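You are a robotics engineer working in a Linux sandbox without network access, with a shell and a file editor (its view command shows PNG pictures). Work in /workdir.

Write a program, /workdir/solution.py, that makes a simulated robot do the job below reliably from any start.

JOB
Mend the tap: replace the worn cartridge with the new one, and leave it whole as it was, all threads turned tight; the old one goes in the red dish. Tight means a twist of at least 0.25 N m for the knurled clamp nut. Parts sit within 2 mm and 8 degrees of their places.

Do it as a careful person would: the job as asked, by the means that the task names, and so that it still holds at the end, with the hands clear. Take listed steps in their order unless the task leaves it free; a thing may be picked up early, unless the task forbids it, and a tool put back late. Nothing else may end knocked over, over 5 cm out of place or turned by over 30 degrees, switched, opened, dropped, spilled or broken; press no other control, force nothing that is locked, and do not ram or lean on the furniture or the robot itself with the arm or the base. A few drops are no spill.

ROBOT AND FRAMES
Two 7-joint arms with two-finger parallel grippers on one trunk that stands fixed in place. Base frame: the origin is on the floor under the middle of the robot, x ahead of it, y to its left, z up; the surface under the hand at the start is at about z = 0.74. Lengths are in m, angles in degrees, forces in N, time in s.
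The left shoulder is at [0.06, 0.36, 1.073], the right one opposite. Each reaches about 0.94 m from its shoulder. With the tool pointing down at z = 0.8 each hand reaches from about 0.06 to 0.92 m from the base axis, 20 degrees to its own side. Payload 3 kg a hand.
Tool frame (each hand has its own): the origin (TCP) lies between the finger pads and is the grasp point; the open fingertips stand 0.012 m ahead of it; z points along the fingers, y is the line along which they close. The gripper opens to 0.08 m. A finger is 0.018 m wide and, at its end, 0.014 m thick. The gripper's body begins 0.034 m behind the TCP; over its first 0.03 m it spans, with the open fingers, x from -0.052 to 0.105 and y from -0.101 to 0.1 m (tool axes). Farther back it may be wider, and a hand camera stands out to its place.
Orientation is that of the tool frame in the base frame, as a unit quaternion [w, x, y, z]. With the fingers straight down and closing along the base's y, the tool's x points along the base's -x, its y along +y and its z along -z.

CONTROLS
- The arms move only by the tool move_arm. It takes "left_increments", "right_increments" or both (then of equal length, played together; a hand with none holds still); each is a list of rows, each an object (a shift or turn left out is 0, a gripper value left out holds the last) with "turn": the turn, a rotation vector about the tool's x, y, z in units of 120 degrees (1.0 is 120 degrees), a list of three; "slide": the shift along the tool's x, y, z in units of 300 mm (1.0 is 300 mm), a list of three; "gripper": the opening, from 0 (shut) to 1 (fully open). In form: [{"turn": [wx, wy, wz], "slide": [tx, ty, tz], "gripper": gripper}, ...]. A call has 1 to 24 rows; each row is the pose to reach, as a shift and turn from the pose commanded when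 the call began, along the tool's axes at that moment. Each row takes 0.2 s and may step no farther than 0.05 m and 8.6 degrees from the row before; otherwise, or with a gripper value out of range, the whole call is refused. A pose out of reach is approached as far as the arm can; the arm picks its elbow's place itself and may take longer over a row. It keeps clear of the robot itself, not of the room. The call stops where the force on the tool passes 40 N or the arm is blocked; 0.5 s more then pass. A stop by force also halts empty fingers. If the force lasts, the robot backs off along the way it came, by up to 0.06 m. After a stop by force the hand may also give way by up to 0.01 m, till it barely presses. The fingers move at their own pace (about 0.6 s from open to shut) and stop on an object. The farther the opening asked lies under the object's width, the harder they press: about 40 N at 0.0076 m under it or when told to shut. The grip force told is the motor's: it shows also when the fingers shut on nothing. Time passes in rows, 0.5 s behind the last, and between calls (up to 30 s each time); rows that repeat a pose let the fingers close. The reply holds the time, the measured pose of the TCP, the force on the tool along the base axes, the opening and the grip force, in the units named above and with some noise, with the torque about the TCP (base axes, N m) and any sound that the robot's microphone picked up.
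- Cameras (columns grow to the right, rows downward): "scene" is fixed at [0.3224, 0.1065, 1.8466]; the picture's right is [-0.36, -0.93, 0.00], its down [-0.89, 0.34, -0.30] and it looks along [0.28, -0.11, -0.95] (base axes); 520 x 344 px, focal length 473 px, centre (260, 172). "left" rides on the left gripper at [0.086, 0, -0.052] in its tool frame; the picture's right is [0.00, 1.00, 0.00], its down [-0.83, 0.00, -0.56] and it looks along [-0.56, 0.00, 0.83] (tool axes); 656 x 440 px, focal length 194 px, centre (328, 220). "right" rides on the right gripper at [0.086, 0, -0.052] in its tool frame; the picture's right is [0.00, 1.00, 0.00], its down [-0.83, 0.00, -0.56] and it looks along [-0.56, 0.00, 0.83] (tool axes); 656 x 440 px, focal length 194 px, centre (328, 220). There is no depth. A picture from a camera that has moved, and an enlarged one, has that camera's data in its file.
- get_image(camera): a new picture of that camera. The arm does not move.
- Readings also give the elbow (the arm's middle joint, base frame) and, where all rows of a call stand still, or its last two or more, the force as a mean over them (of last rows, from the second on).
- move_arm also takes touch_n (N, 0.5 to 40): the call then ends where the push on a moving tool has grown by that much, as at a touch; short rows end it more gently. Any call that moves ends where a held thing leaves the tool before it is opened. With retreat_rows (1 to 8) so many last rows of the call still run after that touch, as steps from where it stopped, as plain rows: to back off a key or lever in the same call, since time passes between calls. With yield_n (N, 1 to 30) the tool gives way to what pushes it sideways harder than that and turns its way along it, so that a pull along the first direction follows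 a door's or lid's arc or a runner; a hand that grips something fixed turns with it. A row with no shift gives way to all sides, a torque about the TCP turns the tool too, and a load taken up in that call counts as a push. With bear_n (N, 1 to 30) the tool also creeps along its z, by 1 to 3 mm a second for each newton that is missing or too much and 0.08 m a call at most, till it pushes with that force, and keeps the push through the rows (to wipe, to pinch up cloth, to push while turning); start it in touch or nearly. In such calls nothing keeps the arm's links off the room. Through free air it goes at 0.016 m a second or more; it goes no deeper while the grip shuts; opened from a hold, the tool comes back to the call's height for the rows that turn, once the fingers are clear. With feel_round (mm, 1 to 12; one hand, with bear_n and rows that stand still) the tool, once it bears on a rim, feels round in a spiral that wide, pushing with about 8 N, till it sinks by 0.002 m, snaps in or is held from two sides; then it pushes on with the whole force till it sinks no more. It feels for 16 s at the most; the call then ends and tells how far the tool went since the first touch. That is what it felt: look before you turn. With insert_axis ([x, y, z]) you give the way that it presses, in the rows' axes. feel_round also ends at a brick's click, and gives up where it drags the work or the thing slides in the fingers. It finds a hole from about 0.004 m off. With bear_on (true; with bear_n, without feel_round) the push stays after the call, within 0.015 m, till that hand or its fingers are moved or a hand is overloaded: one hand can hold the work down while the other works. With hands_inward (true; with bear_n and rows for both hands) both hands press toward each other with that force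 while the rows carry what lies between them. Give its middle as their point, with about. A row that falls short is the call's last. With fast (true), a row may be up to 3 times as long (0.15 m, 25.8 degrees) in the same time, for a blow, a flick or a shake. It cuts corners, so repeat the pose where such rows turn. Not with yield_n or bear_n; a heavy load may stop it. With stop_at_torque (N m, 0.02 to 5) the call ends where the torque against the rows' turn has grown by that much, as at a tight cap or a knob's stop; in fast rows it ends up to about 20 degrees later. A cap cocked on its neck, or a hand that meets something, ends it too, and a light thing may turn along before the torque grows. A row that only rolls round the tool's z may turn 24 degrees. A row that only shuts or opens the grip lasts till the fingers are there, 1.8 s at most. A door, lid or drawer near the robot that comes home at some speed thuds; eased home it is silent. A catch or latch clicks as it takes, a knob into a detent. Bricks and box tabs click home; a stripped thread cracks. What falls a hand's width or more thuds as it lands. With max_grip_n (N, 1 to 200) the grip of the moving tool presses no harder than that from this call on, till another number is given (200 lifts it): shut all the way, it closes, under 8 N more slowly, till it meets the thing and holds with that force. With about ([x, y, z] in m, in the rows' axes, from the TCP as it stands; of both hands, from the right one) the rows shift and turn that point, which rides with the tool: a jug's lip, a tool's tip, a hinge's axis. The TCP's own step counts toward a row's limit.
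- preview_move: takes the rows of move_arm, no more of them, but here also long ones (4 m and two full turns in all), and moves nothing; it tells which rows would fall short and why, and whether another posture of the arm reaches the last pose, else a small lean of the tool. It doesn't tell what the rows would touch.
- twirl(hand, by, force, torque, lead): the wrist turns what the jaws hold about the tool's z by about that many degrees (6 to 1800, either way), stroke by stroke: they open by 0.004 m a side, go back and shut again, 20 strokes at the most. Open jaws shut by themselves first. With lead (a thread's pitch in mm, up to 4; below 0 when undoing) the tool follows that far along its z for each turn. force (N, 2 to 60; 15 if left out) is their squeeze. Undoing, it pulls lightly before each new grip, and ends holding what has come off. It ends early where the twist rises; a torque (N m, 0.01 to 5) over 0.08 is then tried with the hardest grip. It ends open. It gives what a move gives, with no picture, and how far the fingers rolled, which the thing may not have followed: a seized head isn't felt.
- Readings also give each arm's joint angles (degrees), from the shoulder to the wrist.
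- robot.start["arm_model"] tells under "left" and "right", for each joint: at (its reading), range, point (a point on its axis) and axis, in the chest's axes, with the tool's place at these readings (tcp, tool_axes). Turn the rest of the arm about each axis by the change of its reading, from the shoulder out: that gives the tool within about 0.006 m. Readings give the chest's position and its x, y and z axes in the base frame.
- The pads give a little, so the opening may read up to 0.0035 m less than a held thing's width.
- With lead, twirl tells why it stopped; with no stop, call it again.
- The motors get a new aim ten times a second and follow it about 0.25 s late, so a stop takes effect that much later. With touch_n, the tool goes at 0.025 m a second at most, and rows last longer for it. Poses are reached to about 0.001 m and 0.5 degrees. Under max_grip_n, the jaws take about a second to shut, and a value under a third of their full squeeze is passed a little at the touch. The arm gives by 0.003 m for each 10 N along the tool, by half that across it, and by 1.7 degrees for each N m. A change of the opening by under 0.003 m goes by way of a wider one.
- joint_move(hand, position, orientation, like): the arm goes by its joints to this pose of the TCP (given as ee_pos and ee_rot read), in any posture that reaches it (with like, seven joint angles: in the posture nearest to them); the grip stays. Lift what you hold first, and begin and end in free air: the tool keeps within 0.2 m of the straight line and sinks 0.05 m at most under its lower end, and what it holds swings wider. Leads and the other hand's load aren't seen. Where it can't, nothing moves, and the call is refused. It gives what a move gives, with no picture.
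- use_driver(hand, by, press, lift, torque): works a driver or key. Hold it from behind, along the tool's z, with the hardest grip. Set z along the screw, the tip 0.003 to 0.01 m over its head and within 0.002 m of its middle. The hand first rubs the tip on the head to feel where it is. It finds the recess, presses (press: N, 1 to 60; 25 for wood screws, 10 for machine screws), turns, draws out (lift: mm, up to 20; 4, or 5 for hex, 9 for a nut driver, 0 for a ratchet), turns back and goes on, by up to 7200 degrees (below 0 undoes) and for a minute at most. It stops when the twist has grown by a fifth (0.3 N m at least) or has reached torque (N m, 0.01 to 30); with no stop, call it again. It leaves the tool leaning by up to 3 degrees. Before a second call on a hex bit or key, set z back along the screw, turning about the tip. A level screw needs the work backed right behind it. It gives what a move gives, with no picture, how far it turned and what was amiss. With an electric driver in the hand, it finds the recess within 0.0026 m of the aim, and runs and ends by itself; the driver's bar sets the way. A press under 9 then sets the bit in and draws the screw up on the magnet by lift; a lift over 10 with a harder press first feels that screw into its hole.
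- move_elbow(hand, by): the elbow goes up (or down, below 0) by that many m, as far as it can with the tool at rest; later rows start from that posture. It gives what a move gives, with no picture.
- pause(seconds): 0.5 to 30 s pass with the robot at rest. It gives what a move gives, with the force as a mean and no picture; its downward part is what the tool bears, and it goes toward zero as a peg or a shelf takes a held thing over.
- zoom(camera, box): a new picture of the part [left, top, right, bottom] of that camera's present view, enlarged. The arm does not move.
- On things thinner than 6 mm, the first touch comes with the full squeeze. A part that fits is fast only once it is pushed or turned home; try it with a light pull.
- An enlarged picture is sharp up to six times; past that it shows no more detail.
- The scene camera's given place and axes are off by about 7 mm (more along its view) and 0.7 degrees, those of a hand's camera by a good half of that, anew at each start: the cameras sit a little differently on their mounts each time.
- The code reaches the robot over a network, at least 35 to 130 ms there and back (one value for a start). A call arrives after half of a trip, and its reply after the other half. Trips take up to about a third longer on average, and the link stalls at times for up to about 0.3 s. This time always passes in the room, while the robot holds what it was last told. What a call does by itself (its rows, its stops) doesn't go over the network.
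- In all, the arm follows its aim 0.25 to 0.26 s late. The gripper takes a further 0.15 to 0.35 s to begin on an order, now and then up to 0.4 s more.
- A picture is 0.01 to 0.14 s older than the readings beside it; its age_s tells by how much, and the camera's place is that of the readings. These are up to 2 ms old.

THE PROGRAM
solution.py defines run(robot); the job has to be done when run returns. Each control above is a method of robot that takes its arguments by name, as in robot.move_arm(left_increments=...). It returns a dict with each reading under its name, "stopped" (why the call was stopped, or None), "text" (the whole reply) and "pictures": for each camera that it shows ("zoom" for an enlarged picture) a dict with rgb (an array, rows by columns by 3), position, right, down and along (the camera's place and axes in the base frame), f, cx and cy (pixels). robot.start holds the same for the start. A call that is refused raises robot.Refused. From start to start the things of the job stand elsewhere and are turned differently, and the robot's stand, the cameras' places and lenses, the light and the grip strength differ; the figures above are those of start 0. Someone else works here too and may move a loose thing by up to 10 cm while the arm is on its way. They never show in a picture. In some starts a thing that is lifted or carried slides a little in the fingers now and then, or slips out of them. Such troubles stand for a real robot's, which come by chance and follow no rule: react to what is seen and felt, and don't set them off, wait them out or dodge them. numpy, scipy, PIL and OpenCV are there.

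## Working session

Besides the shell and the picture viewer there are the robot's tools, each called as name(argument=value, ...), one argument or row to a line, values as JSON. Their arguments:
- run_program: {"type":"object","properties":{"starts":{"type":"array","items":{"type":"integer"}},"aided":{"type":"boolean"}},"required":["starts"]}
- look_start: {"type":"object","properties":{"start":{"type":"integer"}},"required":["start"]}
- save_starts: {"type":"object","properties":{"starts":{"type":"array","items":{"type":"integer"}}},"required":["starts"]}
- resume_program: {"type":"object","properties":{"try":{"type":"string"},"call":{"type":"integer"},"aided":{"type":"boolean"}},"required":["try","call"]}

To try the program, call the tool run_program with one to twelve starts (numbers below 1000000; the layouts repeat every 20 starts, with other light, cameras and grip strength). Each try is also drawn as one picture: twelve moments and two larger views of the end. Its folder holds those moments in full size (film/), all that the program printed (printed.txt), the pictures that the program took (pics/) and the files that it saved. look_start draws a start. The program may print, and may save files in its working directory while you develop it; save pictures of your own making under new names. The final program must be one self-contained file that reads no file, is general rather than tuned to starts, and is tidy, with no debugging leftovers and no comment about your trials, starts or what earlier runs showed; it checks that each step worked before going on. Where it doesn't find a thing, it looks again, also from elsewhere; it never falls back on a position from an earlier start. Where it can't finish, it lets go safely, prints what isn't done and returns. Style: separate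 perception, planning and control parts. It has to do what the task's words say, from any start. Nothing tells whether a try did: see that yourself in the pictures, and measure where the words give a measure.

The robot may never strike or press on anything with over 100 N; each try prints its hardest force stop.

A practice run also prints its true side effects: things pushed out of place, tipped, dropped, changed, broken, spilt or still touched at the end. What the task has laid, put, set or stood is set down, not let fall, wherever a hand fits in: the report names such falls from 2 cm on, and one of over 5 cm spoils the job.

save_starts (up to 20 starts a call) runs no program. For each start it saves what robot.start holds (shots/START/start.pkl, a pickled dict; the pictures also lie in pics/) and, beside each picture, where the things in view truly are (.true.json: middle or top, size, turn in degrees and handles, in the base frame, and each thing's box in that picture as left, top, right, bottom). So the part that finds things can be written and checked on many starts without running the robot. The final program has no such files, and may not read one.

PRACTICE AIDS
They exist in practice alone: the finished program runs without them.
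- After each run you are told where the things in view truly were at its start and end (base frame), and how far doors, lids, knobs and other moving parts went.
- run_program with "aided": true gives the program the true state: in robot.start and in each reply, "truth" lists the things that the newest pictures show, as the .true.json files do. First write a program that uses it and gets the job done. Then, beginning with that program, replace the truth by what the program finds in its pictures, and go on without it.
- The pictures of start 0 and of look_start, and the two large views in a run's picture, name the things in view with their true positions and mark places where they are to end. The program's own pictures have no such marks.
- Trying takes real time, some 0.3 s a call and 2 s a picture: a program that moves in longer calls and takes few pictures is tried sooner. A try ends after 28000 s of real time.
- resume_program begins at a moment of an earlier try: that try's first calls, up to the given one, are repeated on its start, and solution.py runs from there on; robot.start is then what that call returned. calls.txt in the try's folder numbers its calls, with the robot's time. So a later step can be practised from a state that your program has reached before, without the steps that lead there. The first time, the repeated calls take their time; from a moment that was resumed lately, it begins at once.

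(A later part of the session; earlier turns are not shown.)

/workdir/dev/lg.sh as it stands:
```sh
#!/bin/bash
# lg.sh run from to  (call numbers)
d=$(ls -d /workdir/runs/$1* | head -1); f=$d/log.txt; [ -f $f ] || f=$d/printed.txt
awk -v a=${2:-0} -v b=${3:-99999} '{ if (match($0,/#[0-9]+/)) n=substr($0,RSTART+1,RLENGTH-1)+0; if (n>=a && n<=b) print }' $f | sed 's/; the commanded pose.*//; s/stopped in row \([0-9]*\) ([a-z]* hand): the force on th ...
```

run_program(
  starts=[7,10,11,12],
  aided=true,
)

```text
start 7: the program ran to its end; ended at 1922 s after 697 calls; force stops 0; side effects: none; picture: runs/035_start7/film.png
truly, at the start (base frame, m): mixer tap middle [0.575, -0.013, 0.798], turned -62.0 degrees; new cartridge middle [0.514, 0.362, 0.777], turned -127.0 degrees; chrome dome cover middle [0.562, 0.012, 0.859], turned -62.0 degrees; tap lever middle [0.578, -0.019, 0.892], turned -62.0 degrees; mixer scrap top [0.674, -0.252, 0.744], turned -60.0 degrees; red dish middle [0.674, -0.252, 0.751], turned -60.0 degrees; grey parts tray middle [0.659, 0.312, 0.746], turned -93.0 degrees
truly, at the end (base frame, m): mixer tap middle [0.575, -0.013, 0.798], turned -62.0 degrees; new cartridge middle [0.514, 0.362, 0.777], turned -127.0 degrees; chrome dome cover middle [0.5, 0.19, 0.752], turned -57.0 degrees; knurled clamp nut middle [0.57, 0.15, 0.747], turned 114.0 degrees; tap lever middle [0.696, 0.083, 0.758], turned -60.0 degrees; worn cartridge middle [0.577, 0.026, 0.879], turned -67.0 degrees; mixer scrap top [0.674, -0.252, 0.744], turned -60.0 degrees
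truly, parts that move: baby oil bottle flip lid turns from 0 (shut) to 150 (open) degrees: -0 at the start, -0 to -0 on the way, -0 at the end
[58] INJECT drop lever 0.032 at [0.5612 0.013  0.9481]
[60] Trying to take the lever off: the lever slipped out of the fingers.
[91] INJECT drop dome cover 0.027 at [0.5618 0.0123 0.9393]
[93] Trying to take the dome cover off: the dome cover slipped out of the fingers.
[127] INJECT drop clamp nut 0.039 at [0.5611 0.0113 0.961 ]
[129] Trying to take the clamp nut off: the clamp nut slipped out of the fingers.
[163] INJECT drop worn cartridge 0.020 at [0.5619 0.0116 0.9361]
[165] Trying to put the worn cartridge in the red dish: the worn cartridge slipped out of the fingers.
[350] Trying to put the worn cartridge in the red dish: the worn cartridge is not found.
[544] Trying to put the worn cartridge in the red dish: the worn cartridge is not found.
[696] Trying to put the worn cartridge in the red dish: the worn cartridge is not found.
[697] Not done: put the worn cartridge in the red dish; fit the new cartridge; fit the clamp nut; fit the dome cover; fit the lever; see that the worn cartridge is still in the dish; clear the hands.

start 10: the program ran to its end; ended at 2743 s after 939 calls; force stops 0; side effects: none; picture: runs/035_start10/film.png
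truly, at the start (base frame, m): mixer tap middle [0.705, -0.114, 0.798], turned -113.0 degrees; new cartridge middle [0.656, 0.114, 0.78], turned -119.0 degrees; chrome dome cover middle [0.716, -0.089, 0.859], turned -113.0 degrees; tap lever middle [0.702, -0.121, 0.892], turned -113.0 degrees; mixer scrap top [0.618, -0.316, 0.744], turned -109.0 degrees; grey parts tray middle [0.648, 0.194, 0.746], turned -119.0 degrees; tap leaflet middle [0.957, 0.036, 0.873], turned -78.0 degrees; red dish middle [0.618, -0.316, 0.751], turned -109.0 degrees
truly, at the end (base frame, m): mixer tap middle [0.705, -0.115, 0.798], turned -108.0 degrees; new cartridge middle [0.656, 0.114, 0.78], turned -119.0 degrees; chrome dome cover middle [0.721, -0.46, 0.752], turned -140.0 degrees; knurled clamp nut middle [0.576, -0.015, 0.747], turned 93.0 degrees; tap lever middle [0.572, -0.493, 0.758], turned -140.0 degrees; worn cartridge middle [0.709, -0.069, 0.876], turned -127.0 degrees; mixer scrap top [0.618, -0.316, 0.744], turned -109.0 degrees
truly, parts that move: baby oil bottle flip lid turns from 0 (shut) to 150 (open) degrees: -0 at the start, -0 to -0 on the way, -0 at the end
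[59] INJECT drop lever 0.011 at [ 0.7157 -0.0891  0.927 ]
[61] Trying to take the lever off: the lever slipped out of the fingers.
[290] Trying to take the lever off: the lever is not found.
[324] INJECT drop dome cover 0.021 at [ 0.7156 -0.0891  0.9327]
[326] Trying to take the dome cover off: the dome cover slipped out of the fingers.
[361] INJECT drop clamp nut 0.023 at [ 0.7154 -0.0904  0.9482]
[363] Trying to take the clamp nut off: the clamp nut slipped out of the fingers.
[400] INJECT drop worn cartridge 0.037 at [ 0.7139 -0.0901  0.951 ]
[402] Trying to put the worn cartridge in the red dish: the worn cartridge slipped out of the fingers.
[573] Trying to put the worn cartridge in the red dish: the worn cartridge is not found.
[765] Trying to put the worn cartridge in the red dish: the worn cartridge is not found.
[938] Trying to put the worn cartridge in the red dish: the worn cartridge is not found.
[939] Not done: put the worn cartridge in the red dish; fit the new cartridge; fit the clamp nut; fit the dome cover; fit the lever; see that the worn cartridge is still in the dish; clear the hands.

start 11: the program ran to its end; ended at 2901 s after 997 calls; force stops 0; side effects: mixer lever on the floor; picture: runs/035_start11/film.png
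truly, at the start (base frame, m): mixer tap middle [0.605, 0.035, 0.798], turned -141.0 degrees; new cartridge middle [0.482, 0.315, 0.777], turned -162.0 degrees; chrome dome cover middle [0.627, 0.052, 0.859], turned -141.0 degrees; tap lever middle [0.6, 0.031, 0.892], turned -141.0 degrees; mixer scrap top [0.694, -0.194, 0.744], turned -68.0 degrees; grey parts tray middle [0.655, 0.343, 0.746], turned -71.0 degrees; red dish middle [0.694, -0.194, 0.751], turned -68.0 degrees
truly, at the end (base frame, m): mixer tap middle [0.612, 0.042, 0.798], turned -129.0 degrees; new cartridge middle [0.629, 0.063, 0.856], turned 51.0 degrees; chrome dome cover middle [0.629, 0.064, 0.859], turned -107.0 degrees; tap lever middle [0.122, 0.237, 0.017], turned -18.0 degrees; worn cartridge middle [0.694, -0.193, 0.762], turned 150.0 degrees; mixer scrap top [0.694, -0.194, 0.744], turned -68.0 degrees
truly, parts that move: baby oil bottle flip lid turns from 0 (shut) to 150 (open) degrees: -0 at the start, -0 to -0 on the way, -0 at the end
[59] INJECT drop lever 0.028 at [0.6259 0.0526 0.9431]
[61] Trying to take the lever off: the lever slipped out of the fingers.
[93] INJECT drop dome cover 0.017 at [0.6271 0.0518 0.9278]
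[95] Trying to take the dome cover off: the dome cover slipped out of the fingers.
[133] INJECT drop clamp nut 0.031 at [0.6264 0.0521 0.957 ]
[135] Trying to take the clamp nut off: the clamp nut slipped out of the fingers.
[180] Trying to put the worn cartridge in the red dish: the tap is not where it was.
[192] INJECT drop worn cartridge 0.035 at [0.6286 0.064  0.9504]
[194] Trying to put the worn cartridge in the red dish: the worn cartridge slipped out of the fingers.
[257] INJECT drop new cartridge 0.054 at [0.483  0.3157 0.8651]
[259] Trying to fit the new cartridge: the new cartridge slipped out of the fingers.
[301] INJECT drop clamp nut 0.056 at [ 0.5303 -0.118   0.8307]
[303] Trying to fit the clamp nut: the clamp nut slipped out of the fingers.
[350] Trying to fit the dome cover: the dome cover is not where it was.
[370] INJECT drop dome cover 0.027 at [0.6475 0.5243 0.8008]
[372] Trying to fit the dome cover: the dome cover slipped out of the fingers.
[419] INJECT drop lever 0.063 at [0.5402 0.1734 0.8407]
[421] Trying to fit the lever: the lever slipped out of the fingers.
[632] Trying to fit the lever: the lever is not found.
[825] Trying to fit the lever: the lever is not found.
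[996] Trying to fit the lever: the lever is not found.
[997] Not done: fit the lever; see that the worn cartridge is still in the dish; clear the hands.

start 12: the program ran to its end; ended at 1188 s after 429 calls; force stops 0; side effects: mixer worn was dropped, not set down; picture: runs/035_start12/film.png
truly, at the start (base frame, m): mixer tap middle [0.509, -0.031, 0.798], turned -66.0 degrees; new cartridge middle [0.559, 0.183, 0.78], turned 81.0 degrees; chrome dome cover middle [0.498, -0.006, 0.859], turned -66.0 degrees; tap lever middle [0.512, -0.037, 0.892], turned -66.0 degrees; mixer scrap top [0.575, -0.221, 0.744], turned -84.0 degrees; red dish middle [0.575, -0.221, 0.751], turned -84.0 degrees; grey parts tray middle [0.519, 0.271, 0.746], turned -68.0 degrees; tap leaflet middle [0.835, -0.065, 0.873], turned -76.0 degrees; paddle wheel middle [0.775, -0.395, 0.769], turned -100.0 degrees
truly, at the end (base frame, m): mixer tap middle [0.504, -0.043, 0.798], turned -54.0 degrees; new cartridge middle [0.559, 0.183, 0.78], turned 81.0 degrees; chrome dome cover middle [0.443, -0.314, 0.752], turned -97.0 degrees; knurled clamp nut middle [0.539, -0.371, 0.747], turned -25.0 degrees; tap lever middle [0.705, 0.31, 0.758], turned -40.0 degrees; worn cartridge middle [0.739, -0.13, 0.757], turned 177.0 degrees; mixer scrap top [0.575, -0.223, 0.744], turned -85.0 degrees
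[79] INJECT drop dome cover 0.026 at [ 0.4981 -0.0069  0.9377]
[81] Trying to take the dome cover off: the dome cover slipped out of the fingers.
[98] Trying to take the dome cover off: the dome cover slipped out of the fingers.
[148] INJECT drop clamp nut 0.013 at [ 0.4982 -0.0056  0.9357]
[150] Trying to take the clamp nut off: the clamp nut slipped out of the fingers.
[168] Trying to take the clamp nut off: the nut does not come off its thread.
[190] Trying to take the clamp nut off: the robot refused joint_move (it found no way there; nothing moved).
[216] INJECT drop worn cartridge 0.015 at [ 0.4883 -0.0205  0.9299]
[218] Trying to put the worn cartridge in the red dish: the worn cartridge slipped out of the fingers.
[345] Trying to put the worn cartridge in the red dish: the fingers met something on their way down.
[381] Trying to put the worn cartridge in the red dish: the fingers met something on their way down.
[427] Trying to put the worn cartridge in the red dish: the fingers met something on their way down.
[429] Not done: put the worn cartridge in the red dish; fit the new cartridge; fit the clamp nut; fit the dome cover; fit the lever; see that the worn cartridge is still in the dish; clear the hands.
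```

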